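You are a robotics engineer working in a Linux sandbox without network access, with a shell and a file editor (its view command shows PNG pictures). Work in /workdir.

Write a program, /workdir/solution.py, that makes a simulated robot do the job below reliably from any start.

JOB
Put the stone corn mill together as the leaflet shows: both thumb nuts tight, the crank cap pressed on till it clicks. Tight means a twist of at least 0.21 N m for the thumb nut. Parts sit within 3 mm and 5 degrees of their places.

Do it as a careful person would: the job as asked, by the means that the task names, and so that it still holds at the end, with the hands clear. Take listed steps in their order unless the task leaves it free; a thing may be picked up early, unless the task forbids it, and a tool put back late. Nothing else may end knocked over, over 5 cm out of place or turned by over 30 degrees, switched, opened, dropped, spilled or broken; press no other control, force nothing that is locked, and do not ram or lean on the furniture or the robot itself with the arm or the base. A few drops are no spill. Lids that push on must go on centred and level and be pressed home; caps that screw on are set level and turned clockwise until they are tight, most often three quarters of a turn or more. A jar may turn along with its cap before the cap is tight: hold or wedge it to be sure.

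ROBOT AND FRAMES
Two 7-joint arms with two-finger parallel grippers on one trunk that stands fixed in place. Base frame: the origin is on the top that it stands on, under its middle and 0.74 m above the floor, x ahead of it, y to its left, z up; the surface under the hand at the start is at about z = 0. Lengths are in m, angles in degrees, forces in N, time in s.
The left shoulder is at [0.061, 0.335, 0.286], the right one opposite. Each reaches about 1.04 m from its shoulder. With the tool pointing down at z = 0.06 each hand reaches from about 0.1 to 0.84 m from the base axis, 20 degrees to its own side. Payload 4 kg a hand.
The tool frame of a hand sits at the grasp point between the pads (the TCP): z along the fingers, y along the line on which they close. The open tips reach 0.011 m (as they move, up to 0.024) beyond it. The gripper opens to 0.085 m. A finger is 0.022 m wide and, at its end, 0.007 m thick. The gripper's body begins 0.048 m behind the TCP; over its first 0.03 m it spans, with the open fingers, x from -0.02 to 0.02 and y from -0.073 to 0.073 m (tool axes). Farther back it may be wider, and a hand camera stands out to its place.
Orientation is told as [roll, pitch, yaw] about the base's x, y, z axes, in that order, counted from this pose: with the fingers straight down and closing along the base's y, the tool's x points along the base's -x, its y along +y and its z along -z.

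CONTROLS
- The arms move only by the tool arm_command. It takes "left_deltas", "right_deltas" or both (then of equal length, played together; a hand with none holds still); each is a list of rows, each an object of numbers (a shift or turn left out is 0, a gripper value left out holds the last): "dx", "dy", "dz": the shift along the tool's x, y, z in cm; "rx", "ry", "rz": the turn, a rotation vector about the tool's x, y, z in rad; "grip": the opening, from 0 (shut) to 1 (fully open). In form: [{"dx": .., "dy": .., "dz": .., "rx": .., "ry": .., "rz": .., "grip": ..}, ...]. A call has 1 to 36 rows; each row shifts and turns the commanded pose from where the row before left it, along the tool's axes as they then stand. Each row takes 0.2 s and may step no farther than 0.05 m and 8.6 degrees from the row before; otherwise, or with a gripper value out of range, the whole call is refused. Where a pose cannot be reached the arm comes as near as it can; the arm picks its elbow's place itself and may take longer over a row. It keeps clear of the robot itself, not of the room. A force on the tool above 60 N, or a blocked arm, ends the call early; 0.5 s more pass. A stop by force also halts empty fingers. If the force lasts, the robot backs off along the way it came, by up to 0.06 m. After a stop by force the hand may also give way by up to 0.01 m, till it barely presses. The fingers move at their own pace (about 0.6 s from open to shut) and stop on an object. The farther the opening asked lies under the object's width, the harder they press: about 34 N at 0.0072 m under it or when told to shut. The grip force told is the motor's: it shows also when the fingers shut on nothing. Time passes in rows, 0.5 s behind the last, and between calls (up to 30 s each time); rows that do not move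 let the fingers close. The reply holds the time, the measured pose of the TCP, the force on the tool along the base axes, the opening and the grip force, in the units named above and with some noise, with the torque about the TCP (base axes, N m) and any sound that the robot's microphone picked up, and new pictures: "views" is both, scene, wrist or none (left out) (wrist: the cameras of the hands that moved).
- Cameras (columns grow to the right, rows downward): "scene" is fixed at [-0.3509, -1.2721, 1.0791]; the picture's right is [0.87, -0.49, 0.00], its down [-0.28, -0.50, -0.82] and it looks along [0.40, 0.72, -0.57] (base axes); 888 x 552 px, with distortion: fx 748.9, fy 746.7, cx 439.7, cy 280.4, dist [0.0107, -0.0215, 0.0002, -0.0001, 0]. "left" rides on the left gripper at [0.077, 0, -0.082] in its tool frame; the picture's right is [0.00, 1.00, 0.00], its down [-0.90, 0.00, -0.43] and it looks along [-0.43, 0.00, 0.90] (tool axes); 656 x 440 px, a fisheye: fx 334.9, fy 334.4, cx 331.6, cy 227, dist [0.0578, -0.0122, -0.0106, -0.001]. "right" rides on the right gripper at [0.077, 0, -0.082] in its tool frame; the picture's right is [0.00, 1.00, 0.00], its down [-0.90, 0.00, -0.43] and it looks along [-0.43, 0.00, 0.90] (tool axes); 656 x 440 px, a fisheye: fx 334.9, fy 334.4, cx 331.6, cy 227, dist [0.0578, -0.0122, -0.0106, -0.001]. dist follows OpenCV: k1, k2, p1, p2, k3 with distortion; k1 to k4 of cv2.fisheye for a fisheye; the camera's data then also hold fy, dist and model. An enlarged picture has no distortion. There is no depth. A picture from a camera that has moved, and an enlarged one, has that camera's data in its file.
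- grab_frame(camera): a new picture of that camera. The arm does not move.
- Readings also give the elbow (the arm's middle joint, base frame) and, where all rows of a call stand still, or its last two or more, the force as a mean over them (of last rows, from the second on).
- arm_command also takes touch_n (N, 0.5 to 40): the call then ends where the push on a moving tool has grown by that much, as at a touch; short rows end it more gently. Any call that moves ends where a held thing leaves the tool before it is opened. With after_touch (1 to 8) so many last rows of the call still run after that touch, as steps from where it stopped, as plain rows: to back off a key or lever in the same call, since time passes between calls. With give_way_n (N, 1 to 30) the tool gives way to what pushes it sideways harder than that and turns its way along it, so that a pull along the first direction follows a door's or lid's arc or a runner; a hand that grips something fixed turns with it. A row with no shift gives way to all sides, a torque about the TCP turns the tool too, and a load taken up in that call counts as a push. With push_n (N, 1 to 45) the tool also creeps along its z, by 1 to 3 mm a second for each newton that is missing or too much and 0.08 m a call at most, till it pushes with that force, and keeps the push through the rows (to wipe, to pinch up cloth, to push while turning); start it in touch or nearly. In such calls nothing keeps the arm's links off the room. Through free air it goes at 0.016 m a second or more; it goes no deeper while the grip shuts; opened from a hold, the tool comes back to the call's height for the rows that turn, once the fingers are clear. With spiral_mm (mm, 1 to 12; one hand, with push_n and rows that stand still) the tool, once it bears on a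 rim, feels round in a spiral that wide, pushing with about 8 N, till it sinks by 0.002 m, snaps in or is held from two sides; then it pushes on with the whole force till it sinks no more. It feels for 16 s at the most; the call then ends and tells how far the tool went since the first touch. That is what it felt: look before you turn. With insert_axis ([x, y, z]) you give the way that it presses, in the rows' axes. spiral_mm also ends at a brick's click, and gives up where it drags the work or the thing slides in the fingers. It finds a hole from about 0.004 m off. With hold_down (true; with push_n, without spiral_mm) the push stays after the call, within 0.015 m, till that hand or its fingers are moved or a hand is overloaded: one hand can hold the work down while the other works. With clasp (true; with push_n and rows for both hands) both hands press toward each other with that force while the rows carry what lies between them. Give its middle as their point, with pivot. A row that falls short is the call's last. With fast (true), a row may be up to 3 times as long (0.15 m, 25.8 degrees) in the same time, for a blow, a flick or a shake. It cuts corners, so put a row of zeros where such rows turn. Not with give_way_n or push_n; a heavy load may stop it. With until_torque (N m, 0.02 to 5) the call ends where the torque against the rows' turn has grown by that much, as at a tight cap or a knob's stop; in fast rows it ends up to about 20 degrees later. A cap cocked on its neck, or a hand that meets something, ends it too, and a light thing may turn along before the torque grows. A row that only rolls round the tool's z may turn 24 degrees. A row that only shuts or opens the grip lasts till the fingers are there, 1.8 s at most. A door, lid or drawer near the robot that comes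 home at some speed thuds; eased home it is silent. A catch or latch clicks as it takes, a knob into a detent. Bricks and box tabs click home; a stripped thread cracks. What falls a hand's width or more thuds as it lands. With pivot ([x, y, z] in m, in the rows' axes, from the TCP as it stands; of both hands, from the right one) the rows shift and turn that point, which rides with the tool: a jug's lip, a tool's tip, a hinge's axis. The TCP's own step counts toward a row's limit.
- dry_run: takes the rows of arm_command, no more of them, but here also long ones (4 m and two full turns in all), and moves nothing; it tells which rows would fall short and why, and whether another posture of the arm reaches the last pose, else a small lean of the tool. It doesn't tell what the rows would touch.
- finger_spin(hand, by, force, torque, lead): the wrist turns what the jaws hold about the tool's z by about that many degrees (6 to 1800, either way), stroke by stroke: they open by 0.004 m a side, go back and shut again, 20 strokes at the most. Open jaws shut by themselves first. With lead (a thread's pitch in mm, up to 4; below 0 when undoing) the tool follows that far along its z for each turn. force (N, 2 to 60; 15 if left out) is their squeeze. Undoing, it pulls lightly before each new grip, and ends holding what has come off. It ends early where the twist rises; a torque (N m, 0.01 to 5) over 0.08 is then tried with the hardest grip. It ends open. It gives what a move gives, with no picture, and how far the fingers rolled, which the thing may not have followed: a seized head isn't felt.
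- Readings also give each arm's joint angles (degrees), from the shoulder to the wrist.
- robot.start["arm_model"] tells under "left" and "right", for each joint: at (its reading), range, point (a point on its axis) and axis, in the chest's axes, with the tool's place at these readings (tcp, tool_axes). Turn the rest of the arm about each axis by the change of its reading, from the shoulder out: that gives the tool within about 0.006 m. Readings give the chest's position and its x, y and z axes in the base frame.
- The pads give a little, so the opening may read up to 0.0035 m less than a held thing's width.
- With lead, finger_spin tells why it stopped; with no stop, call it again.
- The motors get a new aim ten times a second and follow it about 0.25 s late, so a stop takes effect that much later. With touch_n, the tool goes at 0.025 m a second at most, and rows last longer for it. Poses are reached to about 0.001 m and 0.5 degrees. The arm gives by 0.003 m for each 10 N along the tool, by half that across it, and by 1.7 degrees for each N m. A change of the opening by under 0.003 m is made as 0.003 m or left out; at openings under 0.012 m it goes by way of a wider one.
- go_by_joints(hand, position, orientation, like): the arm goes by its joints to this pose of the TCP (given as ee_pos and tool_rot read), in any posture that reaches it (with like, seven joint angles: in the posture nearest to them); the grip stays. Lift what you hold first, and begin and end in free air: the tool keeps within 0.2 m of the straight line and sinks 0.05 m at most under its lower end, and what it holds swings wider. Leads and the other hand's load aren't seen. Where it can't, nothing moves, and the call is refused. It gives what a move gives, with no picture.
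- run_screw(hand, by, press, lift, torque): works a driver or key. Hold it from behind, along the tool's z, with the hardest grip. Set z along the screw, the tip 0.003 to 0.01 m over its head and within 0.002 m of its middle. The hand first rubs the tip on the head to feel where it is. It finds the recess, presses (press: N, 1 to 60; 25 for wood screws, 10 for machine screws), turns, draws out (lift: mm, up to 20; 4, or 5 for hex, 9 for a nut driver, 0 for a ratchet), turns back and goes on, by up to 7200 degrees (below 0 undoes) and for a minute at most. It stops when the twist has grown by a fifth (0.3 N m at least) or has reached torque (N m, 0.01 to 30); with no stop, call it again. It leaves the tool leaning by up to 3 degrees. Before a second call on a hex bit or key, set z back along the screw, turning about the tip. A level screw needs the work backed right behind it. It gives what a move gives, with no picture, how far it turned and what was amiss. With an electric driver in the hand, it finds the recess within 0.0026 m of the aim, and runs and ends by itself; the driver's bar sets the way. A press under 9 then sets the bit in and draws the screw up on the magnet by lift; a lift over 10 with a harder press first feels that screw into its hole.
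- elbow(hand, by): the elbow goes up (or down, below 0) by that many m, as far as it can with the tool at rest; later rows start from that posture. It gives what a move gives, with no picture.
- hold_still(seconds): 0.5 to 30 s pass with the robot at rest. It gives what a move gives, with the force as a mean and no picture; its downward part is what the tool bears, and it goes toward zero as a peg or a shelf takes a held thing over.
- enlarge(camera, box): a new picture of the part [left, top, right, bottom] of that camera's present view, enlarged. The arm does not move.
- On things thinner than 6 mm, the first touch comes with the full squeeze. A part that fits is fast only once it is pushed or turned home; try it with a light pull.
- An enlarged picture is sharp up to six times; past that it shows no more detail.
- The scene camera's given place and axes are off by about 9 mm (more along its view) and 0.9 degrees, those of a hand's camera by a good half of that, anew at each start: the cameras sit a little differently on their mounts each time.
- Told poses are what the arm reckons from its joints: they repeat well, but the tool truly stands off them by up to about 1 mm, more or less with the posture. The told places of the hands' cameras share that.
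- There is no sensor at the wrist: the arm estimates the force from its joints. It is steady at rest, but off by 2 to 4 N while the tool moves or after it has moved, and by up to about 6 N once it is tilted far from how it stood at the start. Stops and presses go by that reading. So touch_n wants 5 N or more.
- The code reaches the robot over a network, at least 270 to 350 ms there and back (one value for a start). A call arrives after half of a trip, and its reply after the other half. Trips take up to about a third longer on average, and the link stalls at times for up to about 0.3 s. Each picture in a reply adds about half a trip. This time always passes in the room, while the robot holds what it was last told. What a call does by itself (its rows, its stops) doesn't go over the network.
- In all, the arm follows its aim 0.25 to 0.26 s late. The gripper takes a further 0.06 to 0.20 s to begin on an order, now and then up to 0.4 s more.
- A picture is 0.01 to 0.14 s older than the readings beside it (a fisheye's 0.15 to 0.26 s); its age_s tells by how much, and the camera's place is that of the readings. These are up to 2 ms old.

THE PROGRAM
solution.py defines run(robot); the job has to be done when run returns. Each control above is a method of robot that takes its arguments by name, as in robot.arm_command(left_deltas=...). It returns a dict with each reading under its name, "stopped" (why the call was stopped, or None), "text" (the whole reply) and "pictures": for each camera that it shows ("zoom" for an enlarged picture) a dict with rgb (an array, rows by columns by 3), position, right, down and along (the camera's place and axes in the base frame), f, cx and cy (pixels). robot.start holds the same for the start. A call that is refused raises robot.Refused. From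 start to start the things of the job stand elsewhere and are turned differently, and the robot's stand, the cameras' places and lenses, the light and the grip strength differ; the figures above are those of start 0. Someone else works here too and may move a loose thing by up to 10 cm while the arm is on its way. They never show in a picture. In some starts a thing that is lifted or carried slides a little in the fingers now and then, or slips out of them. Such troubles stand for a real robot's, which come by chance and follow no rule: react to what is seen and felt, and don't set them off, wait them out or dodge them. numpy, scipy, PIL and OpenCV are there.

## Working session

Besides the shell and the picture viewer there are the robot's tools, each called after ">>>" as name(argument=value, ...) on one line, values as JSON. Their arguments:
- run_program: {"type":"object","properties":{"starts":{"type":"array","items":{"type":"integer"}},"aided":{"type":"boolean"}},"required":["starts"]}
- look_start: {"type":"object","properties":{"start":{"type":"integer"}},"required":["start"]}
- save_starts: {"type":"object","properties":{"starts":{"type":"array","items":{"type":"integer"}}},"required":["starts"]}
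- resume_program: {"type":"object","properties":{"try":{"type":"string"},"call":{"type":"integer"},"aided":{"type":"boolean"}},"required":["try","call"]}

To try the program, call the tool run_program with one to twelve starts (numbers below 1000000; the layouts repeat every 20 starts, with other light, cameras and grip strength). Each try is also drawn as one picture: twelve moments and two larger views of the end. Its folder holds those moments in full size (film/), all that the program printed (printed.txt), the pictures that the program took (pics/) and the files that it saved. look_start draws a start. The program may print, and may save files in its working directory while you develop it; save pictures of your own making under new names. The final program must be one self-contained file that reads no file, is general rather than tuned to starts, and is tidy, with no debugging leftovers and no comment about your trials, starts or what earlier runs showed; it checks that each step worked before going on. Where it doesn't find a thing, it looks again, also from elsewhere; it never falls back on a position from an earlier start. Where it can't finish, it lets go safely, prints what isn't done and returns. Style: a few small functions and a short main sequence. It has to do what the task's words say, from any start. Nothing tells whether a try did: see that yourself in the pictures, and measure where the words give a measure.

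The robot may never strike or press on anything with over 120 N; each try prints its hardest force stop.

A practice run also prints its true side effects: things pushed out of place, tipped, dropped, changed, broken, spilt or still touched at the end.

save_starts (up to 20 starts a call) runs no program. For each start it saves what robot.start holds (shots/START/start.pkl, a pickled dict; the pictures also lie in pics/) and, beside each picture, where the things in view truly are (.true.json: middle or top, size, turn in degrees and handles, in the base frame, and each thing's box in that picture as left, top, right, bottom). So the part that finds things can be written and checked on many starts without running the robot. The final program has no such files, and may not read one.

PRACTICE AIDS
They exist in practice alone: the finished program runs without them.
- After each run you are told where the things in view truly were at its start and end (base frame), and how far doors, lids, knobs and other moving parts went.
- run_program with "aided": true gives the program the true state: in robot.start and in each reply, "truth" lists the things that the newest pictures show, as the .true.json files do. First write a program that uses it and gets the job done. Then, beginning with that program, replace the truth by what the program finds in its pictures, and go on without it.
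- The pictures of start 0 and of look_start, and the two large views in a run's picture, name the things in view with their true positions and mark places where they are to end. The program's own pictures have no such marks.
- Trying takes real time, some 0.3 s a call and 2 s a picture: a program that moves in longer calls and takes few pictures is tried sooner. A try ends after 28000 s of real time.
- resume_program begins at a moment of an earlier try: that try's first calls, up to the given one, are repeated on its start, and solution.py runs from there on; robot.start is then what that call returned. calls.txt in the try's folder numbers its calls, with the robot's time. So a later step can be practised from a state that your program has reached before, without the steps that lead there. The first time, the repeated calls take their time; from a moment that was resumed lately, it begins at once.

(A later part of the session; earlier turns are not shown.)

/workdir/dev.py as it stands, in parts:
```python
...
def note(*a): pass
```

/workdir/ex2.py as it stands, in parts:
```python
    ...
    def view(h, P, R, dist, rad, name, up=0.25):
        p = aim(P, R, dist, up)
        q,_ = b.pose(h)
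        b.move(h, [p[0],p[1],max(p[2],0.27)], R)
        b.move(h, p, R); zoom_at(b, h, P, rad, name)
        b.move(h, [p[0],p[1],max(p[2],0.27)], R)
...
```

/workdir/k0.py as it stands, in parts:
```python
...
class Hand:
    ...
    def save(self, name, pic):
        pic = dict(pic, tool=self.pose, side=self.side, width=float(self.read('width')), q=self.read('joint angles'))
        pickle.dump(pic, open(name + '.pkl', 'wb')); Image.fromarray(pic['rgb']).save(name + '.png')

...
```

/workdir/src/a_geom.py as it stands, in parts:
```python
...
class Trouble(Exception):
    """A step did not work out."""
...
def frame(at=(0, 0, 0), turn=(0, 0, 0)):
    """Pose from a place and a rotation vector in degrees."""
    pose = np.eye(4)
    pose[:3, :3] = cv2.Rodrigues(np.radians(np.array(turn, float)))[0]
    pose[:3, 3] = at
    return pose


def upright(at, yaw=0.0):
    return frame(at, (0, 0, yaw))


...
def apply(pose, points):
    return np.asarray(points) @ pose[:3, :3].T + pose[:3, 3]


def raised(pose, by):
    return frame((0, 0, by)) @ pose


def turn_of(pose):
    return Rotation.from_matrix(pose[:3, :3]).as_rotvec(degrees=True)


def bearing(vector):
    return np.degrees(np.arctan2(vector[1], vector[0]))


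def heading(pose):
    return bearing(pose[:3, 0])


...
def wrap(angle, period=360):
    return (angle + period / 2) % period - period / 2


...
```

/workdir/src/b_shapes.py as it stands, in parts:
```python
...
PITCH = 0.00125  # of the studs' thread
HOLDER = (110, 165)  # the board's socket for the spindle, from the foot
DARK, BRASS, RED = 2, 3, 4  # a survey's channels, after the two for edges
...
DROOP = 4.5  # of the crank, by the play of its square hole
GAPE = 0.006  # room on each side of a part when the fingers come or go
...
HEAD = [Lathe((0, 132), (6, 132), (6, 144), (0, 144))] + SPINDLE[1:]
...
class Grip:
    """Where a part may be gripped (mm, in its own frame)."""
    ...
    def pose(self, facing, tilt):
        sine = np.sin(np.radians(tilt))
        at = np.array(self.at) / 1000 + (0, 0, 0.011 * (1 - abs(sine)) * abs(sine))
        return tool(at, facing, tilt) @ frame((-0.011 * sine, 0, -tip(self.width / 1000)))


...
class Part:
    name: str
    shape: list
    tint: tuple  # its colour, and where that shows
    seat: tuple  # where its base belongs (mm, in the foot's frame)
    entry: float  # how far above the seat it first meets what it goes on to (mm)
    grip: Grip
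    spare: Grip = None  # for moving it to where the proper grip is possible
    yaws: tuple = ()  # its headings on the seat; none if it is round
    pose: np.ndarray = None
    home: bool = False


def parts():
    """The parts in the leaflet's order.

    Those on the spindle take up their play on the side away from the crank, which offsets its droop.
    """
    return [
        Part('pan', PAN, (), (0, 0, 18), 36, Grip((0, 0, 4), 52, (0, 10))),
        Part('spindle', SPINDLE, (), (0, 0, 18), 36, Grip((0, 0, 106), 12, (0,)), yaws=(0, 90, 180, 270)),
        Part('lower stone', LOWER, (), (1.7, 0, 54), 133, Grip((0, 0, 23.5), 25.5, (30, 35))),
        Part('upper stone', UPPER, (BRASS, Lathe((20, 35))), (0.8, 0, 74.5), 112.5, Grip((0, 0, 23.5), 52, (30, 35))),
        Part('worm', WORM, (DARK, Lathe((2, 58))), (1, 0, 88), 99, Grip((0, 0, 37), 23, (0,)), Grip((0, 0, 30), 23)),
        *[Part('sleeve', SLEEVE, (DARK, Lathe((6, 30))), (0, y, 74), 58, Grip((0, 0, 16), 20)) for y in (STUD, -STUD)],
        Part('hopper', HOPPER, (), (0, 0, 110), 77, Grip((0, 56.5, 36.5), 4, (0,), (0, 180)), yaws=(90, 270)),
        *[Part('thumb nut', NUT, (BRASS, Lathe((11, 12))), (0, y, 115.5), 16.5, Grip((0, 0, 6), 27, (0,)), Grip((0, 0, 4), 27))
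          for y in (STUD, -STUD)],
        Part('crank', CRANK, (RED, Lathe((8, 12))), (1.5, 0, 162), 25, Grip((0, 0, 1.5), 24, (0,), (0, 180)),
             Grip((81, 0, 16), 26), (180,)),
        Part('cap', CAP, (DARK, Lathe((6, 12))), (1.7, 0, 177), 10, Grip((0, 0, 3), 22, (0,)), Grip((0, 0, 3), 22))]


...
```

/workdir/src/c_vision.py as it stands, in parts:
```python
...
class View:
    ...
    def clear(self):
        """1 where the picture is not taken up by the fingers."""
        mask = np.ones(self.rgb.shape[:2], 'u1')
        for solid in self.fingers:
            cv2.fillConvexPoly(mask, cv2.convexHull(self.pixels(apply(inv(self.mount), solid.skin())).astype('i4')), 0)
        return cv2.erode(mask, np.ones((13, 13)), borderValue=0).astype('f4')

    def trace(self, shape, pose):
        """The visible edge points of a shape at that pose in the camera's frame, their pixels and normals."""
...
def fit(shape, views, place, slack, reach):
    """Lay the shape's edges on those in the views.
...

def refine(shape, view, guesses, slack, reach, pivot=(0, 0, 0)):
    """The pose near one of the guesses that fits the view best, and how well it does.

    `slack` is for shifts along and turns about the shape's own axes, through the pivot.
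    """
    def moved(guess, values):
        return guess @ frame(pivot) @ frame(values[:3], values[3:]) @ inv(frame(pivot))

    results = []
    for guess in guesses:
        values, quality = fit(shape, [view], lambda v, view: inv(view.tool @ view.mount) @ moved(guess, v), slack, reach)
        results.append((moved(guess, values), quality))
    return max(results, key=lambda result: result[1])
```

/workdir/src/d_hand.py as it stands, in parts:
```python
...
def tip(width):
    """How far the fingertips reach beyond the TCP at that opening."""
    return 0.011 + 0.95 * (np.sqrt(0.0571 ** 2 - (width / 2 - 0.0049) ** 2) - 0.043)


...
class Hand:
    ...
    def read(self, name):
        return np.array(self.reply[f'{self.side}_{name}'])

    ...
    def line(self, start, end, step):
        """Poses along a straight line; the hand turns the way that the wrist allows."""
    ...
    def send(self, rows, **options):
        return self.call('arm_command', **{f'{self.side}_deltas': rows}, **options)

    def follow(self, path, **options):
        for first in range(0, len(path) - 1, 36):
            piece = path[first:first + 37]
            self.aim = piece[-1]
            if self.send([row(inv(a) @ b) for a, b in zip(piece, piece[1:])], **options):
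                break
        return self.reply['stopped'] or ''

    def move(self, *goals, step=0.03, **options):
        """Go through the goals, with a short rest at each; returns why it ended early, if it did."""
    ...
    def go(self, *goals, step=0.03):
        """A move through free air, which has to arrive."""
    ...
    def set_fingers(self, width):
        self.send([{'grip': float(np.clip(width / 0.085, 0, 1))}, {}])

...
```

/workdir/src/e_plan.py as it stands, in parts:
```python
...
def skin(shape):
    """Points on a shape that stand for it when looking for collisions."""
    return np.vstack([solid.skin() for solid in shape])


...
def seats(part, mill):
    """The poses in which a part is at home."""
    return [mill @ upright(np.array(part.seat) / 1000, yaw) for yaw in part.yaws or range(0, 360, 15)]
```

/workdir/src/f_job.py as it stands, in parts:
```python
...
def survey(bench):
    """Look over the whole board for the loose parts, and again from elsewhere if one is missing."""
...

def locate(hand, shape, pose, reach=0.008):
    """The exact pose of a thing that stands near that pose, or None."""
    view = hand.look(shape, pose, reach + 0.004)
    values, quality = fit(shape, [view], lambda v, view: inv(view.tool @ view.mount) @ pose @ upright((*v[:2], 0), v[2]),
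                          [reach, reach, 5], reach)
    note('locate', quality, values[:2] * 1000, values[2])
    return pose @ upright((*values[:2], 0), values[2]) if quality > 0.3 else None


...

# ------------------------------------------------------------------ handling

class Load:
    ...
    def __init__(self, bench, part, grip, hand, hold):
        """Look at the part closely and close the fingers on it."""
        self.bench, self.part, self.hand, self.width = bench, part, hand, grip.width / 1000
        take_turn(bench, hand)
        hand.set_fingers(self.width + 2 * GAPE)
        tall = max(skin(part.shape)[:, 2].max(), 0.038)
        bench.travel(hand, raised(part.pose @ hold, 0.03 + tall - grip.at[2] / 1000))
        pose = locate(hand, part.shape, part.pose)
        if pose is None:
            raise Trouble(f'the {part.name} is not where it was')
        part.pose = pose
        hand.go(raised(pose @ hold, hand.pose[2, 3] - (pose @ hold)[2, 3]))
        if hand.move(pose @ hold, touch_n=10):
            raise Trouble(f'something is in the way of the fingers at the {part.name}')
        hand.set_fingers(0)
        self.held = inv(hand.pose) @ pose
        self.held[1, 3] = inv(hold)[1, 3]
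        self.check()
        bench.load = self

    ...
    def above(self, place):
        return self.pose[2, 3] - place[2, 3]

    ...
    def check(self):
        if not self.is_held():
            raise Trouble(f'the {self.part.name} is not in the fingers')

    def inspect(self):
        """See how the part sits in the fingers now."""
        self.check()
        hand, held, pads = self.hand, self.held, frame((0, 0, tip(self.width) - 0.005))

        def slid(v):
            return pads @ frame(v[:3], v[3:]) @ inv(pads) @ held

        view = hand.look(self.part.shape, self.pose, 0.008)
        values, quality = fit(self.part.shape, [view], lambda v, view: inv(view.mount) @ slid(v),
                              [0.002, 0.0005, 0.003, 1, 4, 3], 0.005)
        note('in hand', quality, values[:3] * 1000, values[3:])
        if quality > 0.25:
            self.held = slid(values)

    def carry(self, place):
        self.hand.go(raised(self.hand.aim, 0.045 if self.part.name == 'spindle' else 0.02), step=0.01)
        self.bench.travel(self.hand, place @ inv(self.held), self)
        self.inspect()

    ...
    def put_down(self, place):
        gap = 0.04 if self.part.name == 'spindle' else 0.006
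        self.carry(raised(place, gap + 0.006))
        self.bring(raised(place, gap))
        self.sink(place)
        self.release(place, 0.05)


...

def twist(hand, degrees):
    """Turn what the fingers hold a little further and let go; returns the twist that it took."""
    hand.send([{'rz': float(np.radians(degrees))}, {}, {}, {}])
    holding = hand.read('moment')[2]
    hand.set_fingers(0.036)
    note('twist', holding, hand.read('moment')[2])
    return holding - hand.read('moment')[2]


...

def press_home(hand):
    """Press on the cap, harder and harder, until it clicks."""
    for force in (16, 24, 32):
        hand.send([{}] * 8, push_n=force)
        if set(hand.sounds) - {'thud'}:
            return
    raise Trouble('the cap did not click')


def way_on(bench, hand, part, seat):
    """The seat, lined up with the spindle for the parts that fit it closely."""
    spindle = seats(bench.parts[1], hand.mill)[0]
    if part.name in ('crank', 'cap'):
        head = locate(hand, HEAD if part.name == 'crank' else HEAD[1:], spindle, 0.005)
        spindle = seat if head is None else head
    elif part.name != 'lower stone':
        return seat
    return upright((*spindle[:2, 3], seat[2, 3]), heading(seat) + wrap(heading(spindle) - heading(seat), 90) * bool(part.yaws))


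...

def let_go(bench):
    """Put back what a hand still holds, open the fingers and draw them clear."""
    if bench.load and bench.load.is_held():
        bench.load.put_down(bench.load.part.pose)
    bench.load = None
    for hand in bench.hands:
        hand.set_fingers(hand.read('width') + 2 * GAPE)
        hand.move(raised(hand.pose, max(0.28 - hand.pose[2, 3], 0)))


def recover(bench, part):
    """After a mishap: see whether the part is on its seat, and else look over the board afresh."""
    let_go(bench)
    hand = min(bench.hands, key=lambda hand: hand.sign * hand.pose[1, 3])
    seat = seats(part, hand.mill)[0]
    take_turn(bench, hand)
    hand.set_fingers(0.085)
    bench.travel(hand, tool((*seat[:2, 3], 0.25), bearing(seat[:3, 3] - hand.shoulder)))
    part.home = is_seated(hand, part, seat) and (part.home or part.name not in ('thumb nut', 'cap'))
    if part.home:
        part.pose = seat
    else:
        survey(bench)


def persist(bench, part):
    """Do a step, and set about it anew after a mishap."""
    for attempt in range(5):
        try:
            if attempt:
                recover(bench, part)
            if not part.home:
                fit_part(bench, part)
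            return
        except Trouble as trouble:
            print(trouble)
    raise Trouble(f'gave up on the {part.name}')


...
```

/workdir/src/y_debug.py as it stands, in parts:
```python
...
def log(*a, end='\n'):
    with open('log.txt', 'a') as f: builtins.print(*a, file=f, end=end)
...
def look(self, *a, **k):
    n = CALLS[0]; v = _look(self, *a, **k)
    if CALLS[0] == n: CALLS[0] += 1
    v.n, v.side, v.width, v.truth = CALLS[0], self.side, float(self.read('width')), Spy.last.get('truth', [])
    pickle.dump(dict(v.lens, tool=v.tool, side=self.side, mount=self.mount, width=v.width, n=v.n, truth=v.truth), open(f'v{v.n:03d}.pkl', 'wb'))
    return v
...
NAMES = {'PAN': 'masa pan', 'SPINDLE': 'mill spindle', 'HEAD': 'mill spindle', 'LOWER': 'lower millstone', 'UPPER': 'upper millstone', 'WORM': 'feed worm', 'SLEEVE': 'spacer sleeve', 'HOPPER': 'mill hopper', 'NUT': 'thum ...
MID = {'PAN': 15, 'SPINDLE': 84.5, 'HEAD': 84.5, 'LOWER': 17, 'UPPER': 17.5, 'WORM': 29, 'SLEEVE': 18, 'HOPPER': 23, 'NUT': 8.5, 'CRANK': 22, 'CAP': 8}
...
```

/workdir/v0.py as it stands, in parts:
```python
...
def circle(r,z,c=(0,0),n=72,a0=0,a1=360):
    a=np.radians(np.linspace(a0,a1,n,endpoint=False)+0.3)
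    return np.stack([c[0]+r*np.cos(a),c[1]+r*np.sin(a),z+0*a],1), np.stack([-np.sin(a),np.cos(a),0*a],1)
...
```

```bash
cd /workdir && cat src/d_hand.py src/e_plan.py src/y_debug.py
```

```text
# ------------------------------------------------------------------ arms

WRIST = 0.3095  # behind the TCP


def tip(width):
    """How far the fingertips reach beyond the TCP at that opening."""
    return 0.011 + 0.95 * (np.sqrt(0.0571 ** 2 - (width / 2 - 0.0049) ** 2) - 0.043)


def gripper(width):
    """The hand as boxes in the tool's frame: the fingers and their links, then the body and camera."""
    half, end = width * 500, tip(width) * 1000
    finger = [(11, half, half + 8, end - 37, end), (14, half + 2, half + 22, end - 54, end - 37),
              (18, min(half + 2, 12), min(half + 40, 73), -70, end - 54)]
    return [Block((-x, min(s * a, s * b), back), (x, max(s * a, s * b), front))
            for s in (1, -1) for x, a, b, back, front in finger] + [
        Block((-18, -66, -100), (18, 66, -48)), Lathe((0, -200), (42, -200), (39, -100), (0, -100)),
        Block((-53, -18, -122), (-30, 18, -82)), Block((36, -8, -130), (66, 8, -102)),
        Block((64, -18, -116), (103, 18, -81)), Block((36, -46, -166), (86, 46, -141))]


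def row(step):
    values = (*step[:3, 3] * 100, *np.radians(turn_of(step)))
    return dict(zip(('dx', 'dy', 'dz', 'rx', 'ry', 'rz'), map(float, values)))


class Hand:
    def __init__(self, robot, side):
        self.robot, self.side, self.reply = robot, side, robot.start
        self.sign = 1 if side == 'left' else -1
        self.shoulder = np.array([0.06, 0.33 * self.sign, 0.286])
        self.lens = View(robot.start['pictures'][side], None)
        self.mount = MOUNT  # refined by calibrate
        self.mill = None  # the foot's pose as this arm reckons it
        self.aim = self.pose  # the commanded pose, from which rows count
        self.sounds = []

    def call(self, control, **arguments):
        self.reply = getattr(self.robot, control)(**arguments)
        self.sounds += filter(None, [self.reply.get('heard')])
        miss = inv(self.aim) @ self.pose
        lost = self.reply['stopped'] or norm(miss[:3, 3]) > 0.0015 or norm(turn_of(miss)) > 1
        self.aim = self.pose if lost else self.aim @ frame(miss[:3, 3] / 3, turn_of(miss) / 3)
        return self.reply['stopped']

    def read(self, name):
        return np.array(self.reply[f'{self.side}_{name}'])

    @property
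    def pose(self):
        pose = frame(self.read('ee_pos'))
        pose[:3, :3] = Rotation.from_euler('xyz', self.read('tool_rot'), degrees=True).as_matrix() * (-1, 1, -1)
        return pose

    def posture(self, pose):
        """The joint angles that reach a pose with the elbow up."""
        upper, fore = 0.4208, 0.3144
        wrist = apply(pose, (0, 0, -WRIST)) - self.shoulder
        far = np.clip(norm(wrist), 0.11, 0.735)
        lift = np.degrees(np.arccos(wrist[2] / norm(wrist))
                          - np.arccos((upper ** 2 + far ** 2 - fore ** 2) / (2 * upper * far)))
        bend = np.degrees(np.arccos((far ** 2 - upper ** 2 - fore ** 2) / (2 * upper * fore)))
        rest = inv(upright((0, 0, 0), bearing(wrist)) @ frame(turn=(0, lift + bend, 0))) @ pose
        roll, pitch = bearing(rest[:, 2]), lean(rest)
        spin = bearing((-rest[2, 0], rest[2, 1]))
        return wrap(np.array([-self.sign * bearing(wrist), lift, 0, bend,
                              self.sign * roll, pitch, self.sign * (spin + 180)]))

    def strain(self, pose):
        """How near a pose brings the arm to its limits: 1 is too near."""
        angles = self.posture(pose)
        return max(abs(angles[3] - 86) / 55, angles[5] / 110, abs(angles[6]) / 155, abs(angles[4]) / 80)

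    def line(self, start, end, step):
        """Poses along a straight line; the hand turns the way that the wrist allows."""
        arm = [bearing(pose[:3, 3] - self.shoulder) for pose in (start, end)]
        spin = wrap(heading(end) - arm[1]) + arm[1] - wrap(heading(start) - arm[0]) - arm[0]
        rest = turn_of(inv(start) @ upright((0, 0, 0), -spin) @ end)
        shift = end[:3, 3] - start[:3, 3]
        count = int(max(norm(shift) / step, (abs(spin) + norm(rest)) / 8)) + 1
        return [upright(start[:3, 3] + share * shift, share * spin) @ frame(-start[:3, 3]) @ start
                @ frame(turn=share * rest) for share in np.arange(1, count + 1) / count]

    def send(self, rows, **options):
        return self.call('arm_command', **{f'{self.side}_deltas': rows}, **options)

    def follow(self, path, **options):
        for first in range(0, len(path) - 1, 36):
            piece = path[first:first + 37]
            self.aim = piece[-1]
            if self.send([row(inv(a) @ b) for a, b in zip(piece, piece[1:])], **options):
                break
        return self.reply['stopped'] or ''

    def move(self, *goals, step=0.03, **options):
        """Go through the goals, with a short rest at each; returns why it ended early, if it did."""
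        path = [self.aim]
        for goal in goals:
            path += self.line(path[-1], goal, step) + [goal]
        stopped = self.follow(path, **options)
        if 'left the tool' in stopped:
            raise Trouble('the part slipped out of the fingers')
        if 'blocked' in stopped or 'limit' in stopped:
            reached = np.argmin([norm((pose - self.pose) * (0.1, 0.1, 0.1, 1)) for pose in path])
            self.follow([self.aim] + self.line(self.aim, path[max(reached - 3, 0)], step))
            raise Trouble(f'the {self.side} arm met something and backed off')
        return stopped

    def go(self, *goals, step=0.03):
        """A move through free air, which has to arrive."""
        for way in (goals, goals[-1:]):
            self.move(*way, step=step)
            miss = inv(goals[-1]) @ self.pose
            if norm(miss[:3, 3]) < 0.002 and norm(turn_of(miss)) < 1.5:
                return
            if norm(miss[:3, 3]) > 0.015:
                break
        raise Trouble(f'the {self.side} arm did not get where it was to go')

    def swing(self, pose):
        """Go by the joints, into the elbow-up posture."""
        angles = Rotation.from_matrix(pose[:3, :3] * (-1, 1, -1)).as_euler('xyz', degrees=True)
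        self.call('go_by_joints', hand=self.side, position=pose[:3, 3].tolist(), orientation=angles.tolist(),
                  like=self.posture(pose).tolist())

    def set_fingers(self, width):
        self.send([{'grip': float(np.clip(width / 0.085, 0, 1))}, {}])

    def look(self, shape=None, pose=None, margin=0.01):
        """A picture of all that the camera sees, or an enlarged one of a shape at that pose."""
        if shape is None:
            picture = self.robot.grab_frame(camera=self.side)['pictures'][self.side]
        else:
            seen = inv(self.pose @ self.mount) @ pose
            points = apply(seen, outline(shape, inv(seen)[:3, 3])[0])
            pixels, rim = self.lens.pixels(points), margin / norm(points, axis=1).mean() * self.lens.lens['f']
            box = np.clip([pixels.min(0) - rim, pixels.max(0) + rim], 0, self.lens.rgb.shape[1::-1])
            if (box[1] - box[0]).min() < 20:
                return self.look()
            picture = self.robot.enlarge(camera=self.side, box=box.astype(int).ravel().tolist())['pictures']['zoom']
        return View(picture, self.pose, self.mount, gripper(self.read('width'))[:7])


# ------------------------------------------------------------------ planning

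def posts(shape, pose):
    """A shape as upright cylinders: rows of x, y, radius and top."""
    rows = []
    for solid in shape:
        centres, radii = solid.discs()
        centres = apply(pose, centres)
        rows += [np.c_[centres[:, :2], radii, centres[:, 2] + radii * np.sin(np.radians(lean(pose)))]]
    return np.vstack(rows)


def skin(shape):
    """Points on a shape that stand for it when looking for collisions."""
    return np.vstack([solid.skin() for solid in shape])


class Bench:
    """What is known of the mill, the parts and the things around them."""

    def __init__(self, robot):
        self.hands = [Hand(robot, 'left'), Hand(robot, 'right')]
        self.parts, self.mill, self.load = parts(), None, None

    def identify(self, views):
        """Find the loose parts in the views, the easiest to tell first."""
        survey = Survey(views)
        x, y, _ = np.moveaxis(abs(apply(inv(self.mill), survey.GRID)), -1, 0)
        floors = (BOARD, (x < 0.17) & (y < 0.395)), (0, 0.8 * ((x > 0.17) | (y > 0.395)))
        free = (x < 0.22) & (y < 0.45) & ((x > 0.078) | (y > 0.118))
        for name in SEARCH_ORDER:
            for part in [part for part in self.parts if part.name == name and not part.home]:
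                part.pose = survey.find(part.shape, part.tint, (
                    (upright((0, 0, z), yaw), free * odds) for z, odds in floors
                    for yaw in (range(0, 360, 5) if part.yaws else [0])))
                for *at, radius, _ in [] if part.pose is None else posts(part.shape, part.pose):
                    free &= norm(survey.GRID[..., :2] - at, axis=2) > radius + 0.007

    def obstacles(self, but=None):
        things = [(FOOT + FIXTURES, self.mill)] + [
            (part.shape, part.pose) for part in self.parts if part is not but and part.pose is not None]
        return np.vstack([posts(*thing) for thing in things] + [ROBOT])

    def gaps(self, points, obstacles):
        """For each point and obstacle, how far the point is beside it and above it."""
        beside = norm(points[:, None, :2] - obstacles[:, :2], axis=2) - obstacles[:, 2]
        return beside, points[:, 2:] - obstacles[:, 3]

    def clearance(self, points, obstacles):
        return np.maximum(*self.gaps(points, obstacles)).min()

    def travel(self, hand, goal, load=None):
        """Rise over all that lies on the way, cross over and come down to the goal."""
        start, obstacles = hand.pose, self.obstacles(but=load and load.part)
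        points = skin(gripper(hand.read('width')))
        if load:
            points = np.vstack([points, apply(load.held, skin(load.part.shape))])
        height = 0
        for pose in [start] + hand.line(start, goal, 0.02):
            beside, above = self.gaps(apply(pose, points), obstacles)
            height = max(height, pose[2, 3] + 0.03 - above[beside < 0.015].min(initial=1))
        hand.go(*[raised(pose, max(height - pose[2, 3], 0)) for pose in (start, goal)], goal)

    def choose(self, part, grip, places):
        """The hand, grasp and place that leave the most room, both where the part is and where it goes."""
        obstacles, points = self.obstacles(but=part), skin(gripper(grip.width / 1000 + 2 * GAPE))

        def walled(hand, *poses):
            wrists = [apply(inv(self.mill) @ pose, (0, 0, -WRIST)) for pose in [poses[0]] + hand.line(*poses, 0.1)]
            return (np.abs(wrists)[:, :2] > ROOM).any()

        def cost(hand, pose):
            strain = max(hand.strain(pose), hand.strain(raised(pose, max(0.25 - pose[2, 3], 0.08))))
            room = self.clearance(apply(pose, points), obstacles) if strain < 1 and not walled(hand, pose, pose) else 0
            if room < 0.001:
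                return np.inf
            across = max(0, -hand.sign * pose[1, 3] - 0.1)
            return strain ** 4 + (hand.posture(pose)[6] / 130) ** 2 + 0.004 / room + 4 * across

        options = []
        for hand in self.hands:
            for tilt in grip.tilts:
                taking = {facing: cost(hand, part.pose @ grip.pose(facing, tilt)) for facing in grip.facings}
                for facing in sorted(taking, key=taking.get)[:None if part.yaws else 1]:
                    hold = grip.pose(facing, tilt)
                    options += [(taking[facing] + cost(hand, place @ hold) + tilt / 40, hand, hold, place)
                                for place in places(hand) if taking[facing] < np.inf]
        for total, hand, hold, place in sorted(options, key=lambda option: option[0]):
            if total < np.inf and not walled(hand, part.pose @ hold, place @ hold):
                return hand, hold, place
        return None

    def free_places(self, part):
        """Poses on a free patch of the board, near the part and in easy reach."""
        obstacles, points = self.obstacles(but=part), skin(part.shape)

        def cost(place):
            room = self.clearance(apply(place, points), obstacles)
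            near = min(norm((place[:3, 3] - hand.shoulder)[:2]) for hand in self.hands)
            return norm(place[:3, 3] - part.pose[:3, 3]) + 0.004 / max(room, 1e-6) + 5 * max(0, 0.3 - near)

        yaws = (135, 180, 225) if part.yaws else range(0, 360, 15)
        spots = [self.mill @ frame((x, y, 0)) for x in np.arange(-0.14, 0.141, 0.02) for y in np.arange(-0.36, 0.361, 0.02)]
        if part.yaws:
            return sorted((spot @ upright((0, 0, 0), yaw) for spot in spots for yaw in yaws), key=cost)[:12]
        spot = min(spots, key=cost)
        return [spot @ upright((0, 0, 0), yaw) for yaw in yaws]


def seats(part, mill):
    """The poses in which a part is at home."""
    return [mill @ upright(np.array(part.seat) / 1000, yaw) for yaw in part.yaws or range(0, 360, 15)]


# ================================================================== development only
import pickle, os, time, json, builtins, traceback
from PIL import Image
np.set_printoptions(precision=2, suppress=True, linewidth=220)
CALLS, TRUTH = [0], {}
def log(*a, end='\n'):
    with open('log.txt', 'a') as f: builtins.print(*a, file=f, end=end)
def print(*a):
    log('PRINT', *a); builtins.print(*a)
def note(*a):
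    log('   ', *[np.round(np.array(x, float), 2).tolist() if not isinstance(x, str) and x is not None else x for x in a])
_call = Hand.call
def call(self, control, **k):
    aim = self.aim; s = _call(self, control, **k); CALLS[0] += 1
    d = ((self.pose[:3, 3] - aim[:3, 3]) * 1000).round(1).tolist()
    r = self.reply
    rows = k.get(self.side + '_deltas', [])
    opts = {a: b for a, b in k.items() if not a.endswith('deltas') and a not in ('like', 'position', 'orientation', 'hand', 'insert_axis')}
    if rows and 'grip' in rows[0]: opts['grip'] = round(rows[0]['grip'] * 85, 1)
    extra = {a: b for a, b in r.items() if not a.startswith(('left', 'right', 'chest', 'stopped')) and a not in ('text', 'clock', 'pictures', 'truth', 'stopped', 'arm_model')}
    log(f"#{CALLS[0]} t{r['clock']:.0f} {self.side[0]} {'' if control == 'arm_command' else control}{opts or ''} p{(self.read('ee_pos') * 1000).round(1).tolist()} d{d} F{self.read('ft_force').round().astype(int).tolist()} w{self.read('width') * 1000:.1f} ey{self.read('elbow')[1] - (self.mill[1, 3] if self.mill is not None else 0):.2f} q{self.read('joint angles').round().astype(int).tolist()} {(s or '')[:150].replace('the force on the tool changed by as much as was asked; the commanded pose now lies on the row', 'TOUCH')} {extra or ''}")
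    if 'push_n' in k: log('    TEXT', [l for l in r['text'].split('\n') if not l.startswith(('left', 'right', 'chest', 'clock'))])
    return s
Hand.call = call
class Spy:
    def __init__(self, robot): self.robot = robot
    def __getattr__(self, name):
        f = getattr(self.robot, name)
        if not callable(f) or isinstance(f, type): return f
        def g(**k):
            r = f(**k); Spy.last = r; return r
        return g
_look = Hand.look
def look(self, *a, **k):
    n = CALLS[0]; v = _look(self, *a, **k)
    if CALLS[0] == n: CALLS[0] += 1
    v.n, v.side, v.width, v.truth = CALLS[0], self.side, float(self.read('width')), Spy.last.get('truth', [])
    pickle.dump(dict(v.lens, tool=v.tool, side=self.side, mount=self.mount, width=v.width, n=v.n, truth=v.truth), open(f'v{v.n:03d}.pkl', 'wb'))
    return v
Hand.look = look
NAMES = {'PAN': 'masa pan', 'SPINDLE': 'mill spindle', 'HEAD': 'mill spindle', 'LOWER': 'lower millstone', 'UPPER': 'upper millstone', 'WORM': 'feed worm', 'SLEEVE': 'spacer sleeve', 'HOPPER': 'mill hopper', 'NUT': 'thumb nut', 'CRANK': 'mill crank', 'CAP': 'crank cap'}
MID = {'PAN': 15, 'SPINDLE': 84.5, 'HEAD': 84.5, 'LOWER': 17, 'UPPER': 17.5, 'WORM': 29, 'SLEEVE': 18, 'HOPPER': 23, 'NUT': 8.5, 'CRANK': 22, 'CAP': 8}
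_fit = fit
def fit(shape, views, place, slack, reach):
    values, q = _fit(shape, views, place, slack, reach)
    v = views[-1]; im = v.lens['rgb'].copy(); pose = place(values, v)
    for u in v.trace(shape, pose)[1]: cv2.circle(im, (int(u[0] * 8), int(u[1] * 8)), 7, (0, 255, 255), -1, cv2.LINE_AA, 3)
    Image.fromarray(im).save(f'o{v.n:03d}.jpg', quality=88)
    name = [k for k, s in globals().items() if s is shape and k.isupper()]
    pickle.dump(dict(shape=name, pose=pose, start=place(0 * values, v), q=q, slack=slack), open(f'f{v.n:03d}.pkl', 'wb'))
    log(f'    (o{v.n:03d})', end='')
    if name and name[0] in NAMES:
        mid = apply(v.tool @ v.mount @ pose, (0.041 * (name[0] == 'CRANK'), 0, MID[name[0]] / 1000))
        ts = [t for t in v.truth if t['name'] == NAMES[name[0]]]
        if ts:
            t = min(ts, key=lambda t: norm(t['centre'] - mid)); log(f" [true-seen {((t['centre'] - mid) * 1000).round(1).tolist()} tilt {t['tilt']} yaw {t['yaw']:.0f}]", end='')
    return values, q
def save_state(bench, name):
    pickle.dump(dict(calls=CALLS[0], mill=bench.mill, poses=[(p.pose, p.home) for p in bench.parts], hands=[(h.mount, h.mill) for h in bench.hands], lens=[h.lens.lens for h in bench.hands]), open(f'state_{name}.pkl', 'wb'))
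    log(f'== state {name} after call {CALLS[0]}')
def load_state(robot, path):
    s = pickle.load(open(path, 'rb'))
    robot.start['pictures'] = dict(zip(('left', 'right'), s['lens']))
    bench = Bench(Spy(robot)); bench.mill = s['mill']; CALLS[0] = s['calls']
    for p, x in zip(bench.parts, s['poses']): p.pose, p.home = x
    for h, x in zip(bench.hands, s['hands']): h.mount, h.mill = x
    return bench
_fit_part = fit_part
def fit_part(bench, part):
    note('=====', part.name); save_state(bench, CALLS[0]); _fit_part(bench, part)
_recover = recover
def recover(bench, part):
    for t in bench.hands[0].robot.grab_frame(camera='scene').get('truth', []):
        if part.name.split()[-1] in t['name']: log('NOW', t['name'], t['centre'], 'yaw', t['yaw'], 'tilt', t['tilt'])
    CALLS[0] += 1; note('===== recover', part.name); save_state(bench, CALLS[0]); _recover(bench, part)
_run = run
def run(robot):
    try:
        _run(Spy(robot))
        if 'truth' in robot.start:
            for t in robot.grab_frame(camera='scene')['truth']: log('END', t['name'], t['centre'], 'yaw', t['yaw'], 'tilt', t['tilt'])
    except Exception:
        log(traceback.format_exc()); raise
```

```bash
cd /workdir && cp -r src src_bak1 && python3 - <<'EOF'
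import re
p='src/c_vision.py'; s=open(p).read()
a=s.index('def refine(')
s=s[:a]+'''def refine(shape, view, guesses, axes, slack, reach):
    """The pose near one of the guesses that fits the view best, and how well it does.

    `slack` is for shifts along and turns about `axes`. The first guess is the likeliest.
    """
    def moved(guess, values):
        return axes @ frame(values[:3], values[3:]) @ inv(axes) @ guess

    best = guesses[0], 0.0
    for guess in guesses:
        values, quality = fit(shape, [view], lambda v, view: inv(view.tool @ view.mount) @ moved(guess, v), slack, reach)
        if quality > best[1] + 0.04:
            best = moved(guess, values), quality
    return best
'''
open(p,'w').write(s)

p='src/f_job.py'; s=open(p).read()
a=s.index('def locate('); b=s.index('# ------------------------------------------------------------------ handling')
s=s[:a]+'''def locate(hand, shape, pose, turns=(0,), reach=0.008):
    """The exact pose of a thing that stands near that pose, perhaps turned, or None."""
    guesses = [pose @ upright((0, 0, 0), turn) for turn in turns]
    found, quality = refine(shape, hand.look(shape, pose, reach + 0.004), guesses, pose,
                            [reach, reach, 1e-6, 1e-3, 1e-3, 5], reach)
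    note('locate', quality, (found - pose)[:2, 3] * 1000, wrap(heading(found) - heading(pose)))
    return found if quality > 0.3 else None


def is_seated(hand, part, seat):
    """Whether the camera shows the part down on its seat."""
    rest = seat @ frame(turn=(0, DROOP * (part.name == 'crank'), 0))
    found, quality = refine(part.shape, hand.look(part.shape, rest, 0.008), [rest], rest,
                            [0.002, 0.002, 0.002, 1, 1, 3], 0.005)
    off = (found - rest)[:3, 3]
    note('seated', quality, (inv(hand.mill) @ found)[:3, 3] * 1000 - np.array(part.seat) * (0, 1, 1), turn_of(inv(rest) @ found))
    return quality > 0.35 and abs(off[2]) < 0.003 and norm(off[:2]) < 0.005


'''+s[b:]

s=s.replace('''        pose = locate(hand, part.shape, part.pose)
''','''        pose = locate(hand, part.shape, part.pose, part.turns)
''')
a=s.index('    def inspect('); b=s.index('    def carry(')
s=s[:a]+'''    def inspect(self):
        """See how the part sits in the fingers now: it may have slid down in them."""
        self.check()
        hand, shape = self.hand, self.part.shape
        pads = hand.pose @ frame((0, 0, tip(self.width) - 0.005))
        spare = apply(self.pose, skin(shape))[:, 2].max() - pads[2, 3]
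        guesses = [raised(self.pose, -slide) for slide in np.arange(0, max(spare, 0.001), 0.007)]
        found, quality = refine(shape, hand.look(shape, self.pose, 0.012), guesses, pads,
                                [0.002, 0.0005, 0.003, 1, 4, 3], 0.005)
        note('in hand', quality, (inv(pads) @ found @ inv(self.pose) @ pads)[:3, 3] * 1000, turn_of(inv(pads) @ found @ inv(self.pose) @ pads))
        if quality > 0.25:
            self.held = inv(hand.pose) @ found

'''+s[b:]

a=s.index('def twist('); b=s.index('def press_home(')
s=s[:a]+'''def twist(hand, goal):
    """Turn what the fingers hold and let go; returns the twist (N m) that it took in the end."""
    stopped = hand.follow([hand.aim] + hand.line(hand.aim, goal, 0.01), until_torque=HARD)
    holding = hand.read('moment')[2]
    hand.set_fingers(0.036)
    note('twist', holding, hand.read('moment')[2])
    return HARD if 'torque' in stopped else holding - hand.read('moment')[2]


def tighten(load, seat):
    """Run a nut down its stud in half turns, then go on in short strokes until it is tight."""
    hand, middle = load.hand, bearing(seat[:3, 3] - load.hand.shoulder)

    def holding(gap, turn):
        return seat @ upright((0, 0, max(gap, 0)), middle + turn - heading(seat @ inv(load.held))) @ inv(load.held)

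    gap, best = load.above(seat), 0
    for stroke in range(40):
        start = wrap(heading(hand.pose) - middle)
        end = -90 if gap > -0.0005 else start - 45
        torque = twist(hand, holding(gap - PITCH * (start - end) / 360, end))
        gap -= PITCH * (start - wrap(heading(hand.pose) - middle)) / 360
        note('stroke', gap * 1000, torque)
        best = max(best, torque) if gap < 0.002 else 0
        if best > TIGHT + 0.05:
            return
        hand.go(holding(gap, 90 - 9 * (stroke % 4) * (gap < 0.002)))  # a new grip, on other ribs each time
        hand.set_fingers(0)
        load.check()
    if best < TIGHT:
        raise Trouble('the thumb nut does not get tight')


'''+s[b:]

s=s.replace('''        head = locate(hand, HEAD if part.name == 'crank' else HEAD[1:], spindle, 0.005)
''','''        hand.go(hand.aim @ frame((0, 0.03, 0)))  # the part would hide the spindle's head
        shape, turns = (HEAD, bench.parts[1].turns) if part.name == 'crank' else (HEAD[1:], (0,))
        head = locate(hand, shape, spindle, turns, 0.005)
''')

a=s.index('def let_go('); b=s.index('def persist(')
s=s[:a]+'''def let_go(bench):
    """Put back what a hand still holds, open the fingers and draw them clear."""
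    load = bench.load
    if load:
        load.hand.send([{}] * 4)
        load.width = load.hand.read('width')
        if load.width > 0.001:
            load.put_down(load.part.pose)
    bench.load = None
    for hand in bench.hands:
        hand.set_fingers(hand.read('width') + 2 * GAPE)
        hand.move(raised(hand.pose, max(0.28 - hand.pose[2, 3], 0)))


def recover(bench, part):
    """After a mishap: see whether the part is on its seat, and else look over the board afresh."""
    let_go(bench)
    was_home, part.home = part.home, False
    for hand in bench.hands:
        seat = seats(part, hand.mill)[0]
        if norm((hand.pose - seat)[:2, 3]) < 0.07:
            hand.set_fingers(0.085)
            hand.go(raised(hand.pose, 0.25 - hand.pose[2, 3]))
            part.home = is_seated(hand, part, seat) and (was_home or part.name not in ('thumb nut', 'cap'))
            part.pose = seat
    if not part.home:
        survey(bench)


'''+s[b:]
open(p,'w').write(s)

p='src/b_shapes.py'; s=open(p).read()
s=s.replace("HOLDER = (110","TIGHT, HARD = 0.21, 0.5  # N m: what a thumb nut needs, and the most that it is given\nHOLDER = (110")
s=s.replace("""    pose: np.ndarray = None
""","""    turns: tuple = (0,)  # how far off its heading may be before a close look
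    pose: np.ndarray = None
""")
s=s.replace("Grip((0, 0, 106), 12, (0,)), yaws=(0, 90, 180, 270)),","Grip((0, 0, 106), 12, (0,)),\n             yaws=(0, 90, 180, 270), turns=(0, 15, -15, 30, -30, 45)),")
s=s.replace("(0, 180)), yaws=(90, 270)),","(0, 180)),\n             yaws=(90, 270), turns=(0, 4, -4)),")
s=s.replace("Grip((81, 0, 16), 26), (180,)),","Grip((81, 0, 16), 26), yaws=(180,), turns=(0, 4, -4)),")
open(p,'w').write(s)

p='src/y_debug.py'; s=open(p).read()
a=s.index('_fit = fit'); b=s.index('def save_state')
s=s[:a]+'''_refine = refine
def refine(shape, v, guesses, axes, slack, reach):
    found, q = _refine(shape, v, guesses, axes, slack, reach)
    im = v.lens['rgb'].copy(); pose = inv(v.tool @ v.mount) @ found
    for u in v.trace(shape, pose)[1]: cv2.circle(im, (int(u[0] * 8), int(u[1] * 8)), 7, (0, 255, 255), -1, cv2.LINE_AA, 3)
    Image.fromarray(im).save(f'o{v.n:03d}.jpg', quality=88)
    name = [k for k, s in globals().items() if s is shape and k.isupper()]
    pickle.dump(dict(shape=name, pose=pose, guesses=guesses, axes=axes, q=q, slack=slack, reach=reach), open(f'f{v.n:03d}.pkl', 'wb'))
    log(f'    (o{v.n:03d})', end='')
    if name and name[0] in NAMES:
        mid = apply(found, (0.041 * (name[0] == 'CRANK'), 0, MID[name[0]] / 1000))
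        ts = [t for t in v.truth if t['name'] == NAMES[name[0]]]
        if ts:
            t = min(ts, key=lambda t: norm(t['centre'] - mid)); log(f" [true-seen {((t['centre'] - mid) * 1000).round(1).tolist()} tilt {t['tilt']} yaw {t['yaw']:.0f} seen {heading(found):.0f}]", end='')
    return found, q
'''+s[b:]
open(p,'w').write(s)
EOF
ls runs | tail -20; grep -h "torque" runs/015_start4*/log.txt | cut -c1-330 | grep -i "grown\|ended\|against" | head -3; cat t6.py; cat dev.py; grep -h "left the tool" -A2 runs/015*/log.txt | cut -c1-200 | head -12
```

```text
013_start28
013_start29
013_start30
013_start31
013_start33
014_start40
014_start41
014_start43
014_start53
015_start41
015_start43
015_start53
015_start62
015_start65
015_start68
015_start77
015_start79
016_start65
017_start65
018_start65
from dev import *
import glob, pickle, sys
np.set_printoptions(precision=1, suppress=True, linewidth=200)
def loadview(p):
    d=pickle.load(open(p,'rb')); return View(d,d['tool'],d['mount'],gripper(d['width'])[:7]), d
for run in sys.argv[1:]:
  for f in sorted(glob.glob(f'runs/{run}/f[0-9]*.pkl')):
    F=pickle.load(open(f,'rb'))
    if list(F['slack'])[:2]!=[0.0003,0.0003]: continue
    v,d=loadview(f.replace('/f','/v')); shape=globals()[F['shape'][0]]
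    out=f"{F['shape'][0]:8s}"
    for slack in ([0.0003,0.0003,0.004,1,1,2],[0.001,0.001,0.003,1,3,3],[0.002,0.002,0.002,1,3,3]):
        vals,q=fit(shape,[v],lambda x,view:F['start']@frame(x[:3],x[3:]),slack,0.005)
        out+=f" | {q:.2f} {vals[:3]*1000} {vals[3:]}".ljust(46)
    print(out)
import sys, glob, pickle, time
from PIL import Image
for f in sorted(glob.glob('/workdir/src/[a-f]_*.py')): exec(compile(open(f).read(), f, 'exec'))
np.set_printoptions(precision=3, suppress=True, linewidth=200)
from sheet import sheet
def load(f):
    pic = pickle.load(open(f,'rb')); v = View(pic, pic['tool']); v.name=f; return v
def draw(v, shape, pose, name, crop=False):
    im = v.lens['rgb'].copy(); _, px, n = v.trace(shape, pose)
    for u in px: cv2.circle(im,(int(u[0]*8),int(u[1]*8)),7,(0,255,255),-1,cv2.LINE_AA,3)
    Image.fromarray(im).save(name); return name
def note(*a): pass
#159 t439 l  p[241.9, 203.6, 278.9] d[-88.3, 286.2, 0.9] F[2, -1, 3] w0.0 ey0.38 q[25, 16, 1, 104, -7, 94, -11] stopped in row 9 (left hand): the held thing left the tool; the commanded pose is now th
PRINT the part slipped out of the fingers
NOW lower millstone [0.225, 0.229, 0.029] yaw -84.0 tilt 0
--
#292 t784 l  p[214.8, -252.8, 62.3] d[0.2, 0.2, 0.8] F[1, 0, 1] w0.0 ey0.10 q[70, 54, -10, 68, 10, 59, -66] stopped in row 3 (left hand): the held thing left the tool; the commanded pose is now the me
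PRINT the part slipped out of the fingers
NOW thumb nut [0.215, -0.253, 0.021] yaw -87.0 tilt 0
--
#63 t174 l  p[388.0, 376.0, 220.5] d[66.6, 365.7, 99.9] F[0, 0, 1] w0.0 ey0.33 q[-3, 9, 6, 114, -1, 57, -6] stopped in row 7 (left hand): the held thing left the tool; the commanded pose is now the me
PRINT the part slipped out of the fingers
NOW masa pan [0.388, 0.376, 0.027] yaw -85.0 tilt 0
--
```

```bash
cd /workdir && grep -h "until_torque" runs/015_start4*/log.txt | cut -c1-330 | grep -v "\] *$" | grep "stopped" | head -3;  grep -h "until_torque" runs/015_start4*/log.txt | cut -c1-200 | head -20; cat m5.py | head -40
```

```text
#351 t957 r {'until_torque': 0.35} p[321.2, 4.9, 163.0] d[0.0, -1.4, 2.0] F[0, -1, 0] w27.8 ey-0.12 q[40, 26, -16, 103, 9, 52, -9] stopped in row 13 (right hand): the torque grew by the amount asked; the commanded pose is now the measured one 
#376 t1046 r {'until_torque': 0.35} p[321.5, 5.5, 157.8] d[0.3, -0.8, 0.2] F[1, -3, 1] w26.6 ey-0.12 q[44, 26, -12, 103, 6, 51, -26] stopped in row 15 (right hand): the torque grew by the amount asked; the commanded pose is now the measured one 
#389 t1071 r {'until_torque': 0.35} p[321.7, 5.8, 157.7] d[0.5, -0.5, 0.5] F[2, -3, -1] w26.3 ey-0.12 q[40, 27, -16, 103, 9, 51, -10] stopped in row 13 (right hand): the torque grew by the amount asked; the commanded pose is now the measured one 
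#327 t868 r {'until_torque': 0.35} p[321.4, 6.3, 164.6] d[0.2, -0.0, -0.2] F[1, 0, 0] w27.8 ey-0.09 q[57, 25, 7, 103, -4, 52, -86]  
#331 t883 r {'until_torque': 0.35} p[321.4, 6.0, 164.2] d[0.2, -0.3, 0.1] F[0, -1, -2] w27.8 ey-0.09 q[57, 25, 7, 103, -4, 52, -86]  
#335 t898 r {'until_torque': 0.35} p[321.8, 5.8, 164.6] d[0.6, -0.5, 1.1] F[-1, -3, 3] w27.8 ey-0.09 q[57, 25, 7, 103, -4, 52, -86]  
#339 t913 r {'until_torque': 0.35} p[322.4, 5.2, 162.2] d[1.2, -1.1, -0.7] F[4, -3, -2] w27.8 ey-0.09 q[57, 25, 7, 104, -3, 52, -87]  
#343 t928 r {'until_torque': 0.35} p[320.2, 7.3, 162.2] d[-1.0, 1.0, -0.1] F[-2, 0, 0] w27.8 ey-0.09 q[57, 25, 6, 103, -3, 52, -87]  
#347 t944 r {'until_torque': 0.35} p[320.5, 7.1, 162.5] d[-0.7, 0.8, 0.9] F[0, -1, -2] w27.8 ey-0.09 q[56, 25, 6, 103, -3, 52, -87]  
#351 t957 r {'until_torque': 0.35} p[321.2, 4.9, 163.0] d[0.0, -1.4, 2.0] F[0, -1, 0] w27.8 ey-0.12 q[40, 26, -16, 103, 9, 52, -9] stopped in row 13 (right hand): the torque grew by the amount asked; 
#355 t970 r {'until_torque': 0.35} p[321.6, 6.1, 161.3] d[0.4, -0.2, 0.6] F[-1, -3, 0] w27.8 ey-0.09 q[56, 25, 6, 103, -3, 52, -87]  
#359 t984 r {'until_torque': 0.35} p[321.7, 6.1, 161.6] d[0.5, -0.2, 1.5] F[0, -3, 4] w27.4 ey-0.09 q[57, 25, 7, 104, -3, 51, -87]  
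#364 t1001 r {'until_torque': 0.35} p[321.4, 6.4, 159.6] d[0.2, 0.1, 0.2] F[3, -3, -2] w27.4 ey-0.09 q[56, 25, 6, 104, -3, 51, -87]  
#368 t1016 r {'until_torque': 0.35} p[321.2, 6.6, 159.6] d[0.0, 0.3, 0.8] F[0, -2, 0] w27.4 ey-0.09 q[56, 26, 6, 103, -3, 52, -87]  
#372 t1030 r {'until_torque': 0.35} p[321.2, 6.4, 159.5] d[0.0, 0.1, 1.3] F[0, -1, 3] w26.6 ey-0.09 q[57, 25, 6, 104, -3, 51, -87]  
#376 t1046 r {'until_torque': 0.35} p[321.5, 5.5, 157.8] d[0.3, -0.8, 0.2] F[1, -3, 1] w26.6 ey-0.12 q[44, 26, -12, 103, 6, 51, -26] stopped in row 15 (right hand): the torque grew by the amount asked
#389 t1071 r {'until_torque': 0.35} p[321.7, 5.8, 157.7] d[0.5, -0.5, 0.5] F[2, -3, -1] w26.3 ey-0.12 q[40, 27, -16, 103, 9, 51, -10] stopped in row 13 (right hand): the torque grew by the amount aske
#408 t1115 l {'until_torque': 0.35} p[322.7, -185.3, 164.9] d[0.2, -0.1, -0.2] F[1, -2, -1] w26.6 ey0.20 q[44, 50, -41, 67, 32, 74, 70]  
#412 t1130 l {'until_torque': 0.35} p[322.5, -185.3, 164.8] d[-0.0, -0.1, 0.3] F[1, 1, 1] w26.3 ey0.20 q[44, 50, -42, 67, 32, 74, 70]  
#416 t1144 l {'until_torque': 0.35} p[322.1, -185.5, 164.7] d[-0.4, -0.3, 0.9] F[0, 0, 4] w26.3 ey0.20 q[44, 50, -42, 68, 32, 74, 69]  
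#420 t1160 l {'until_torque': 0.35} p[322.7, -185.3, 162.1] d[0.2, -0.1, -1.1] F[-1, -1, 0] w26.3 ey0.20 q[44, 50, -41, 68, 32, 74, 70]  
#424 t1175 l {'until_torque': 0.35} p[322.6, -185.2, 162.5] d[0.1, 0.0, -0.1] F[2, 1, 1] w26.3 ey0.20 q[44, 50, -42, 68, 32, 74, 70]  
#428 t1191 l {'until_torque': 0.35} p[322.7, -185.2, 161.9] d[0.2, 0.0, -0.1] F[0, 1, 0] w26.3 ey0.20 q[44, 50, -42, 68, 32, 74, 69]  
def run(robot):
    b = load_state(robot, '/workdir/runs/015_start65/state_233.pkl'); h = b.hands[1]
    def yaw():
        t = [t for t in h.robot.grab_frame(camera='right')['truth'] if t['name'] == 'thumb nut' and t['centre'][2] > 0.1]
        return t and t[0]['yaw']
    base = h.pose.copy(); base[:3, 3] = (0.3718, 0.0561, 0.158); base = upright(base[:3, 3], heading(base)) @ np.diag([1., -1, -1, 1])
    at = lambda a, dz=0: raised(base, dz) @ upright((0, 0, 0), a)
    h.move(at(90)); log('A', yaw())
    def trial(tag, per, n, dz=0, start=40, **k):
        h.set_fingers(0.036); h.move(at(start, dz)); h.set_fingers(0)
        m0 = h.read('moment')[2]; a0 = heading(h.pose); w0 = h.read('width')
        s = h.send([{'rz': float(np.radians(per))}] * n, **k); h.aim = h.pose
        log('T', tag, per, n, k, 'STOP' if s else '-', round(wrap(a0 - heading(h.pose)), 1), m0, h.read('moment')[2], w0, h.read('width'), h.read('grip_force'), h.read('ft_force'), yaw(), h.sounds)
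    for _ in range(2): trial('slow', 8, 9)
    for _ in range(4): trial('quick', 23.5, 4)
    for thr in (0.3, 0.4, 0.5, 0.6): trial('quick', 23.5, 4, until_torque=thr)
    for _ in range(2): trial('low', 23.5, 4, dz=-0.004)
    for _ in range(2): trial('high', 23.5, 4, dz=0.004)
    for _ in range(2): trial('push', 8, 9, push_n=15)
    for _ in range(3): trial('crawl', 2, 20)
```

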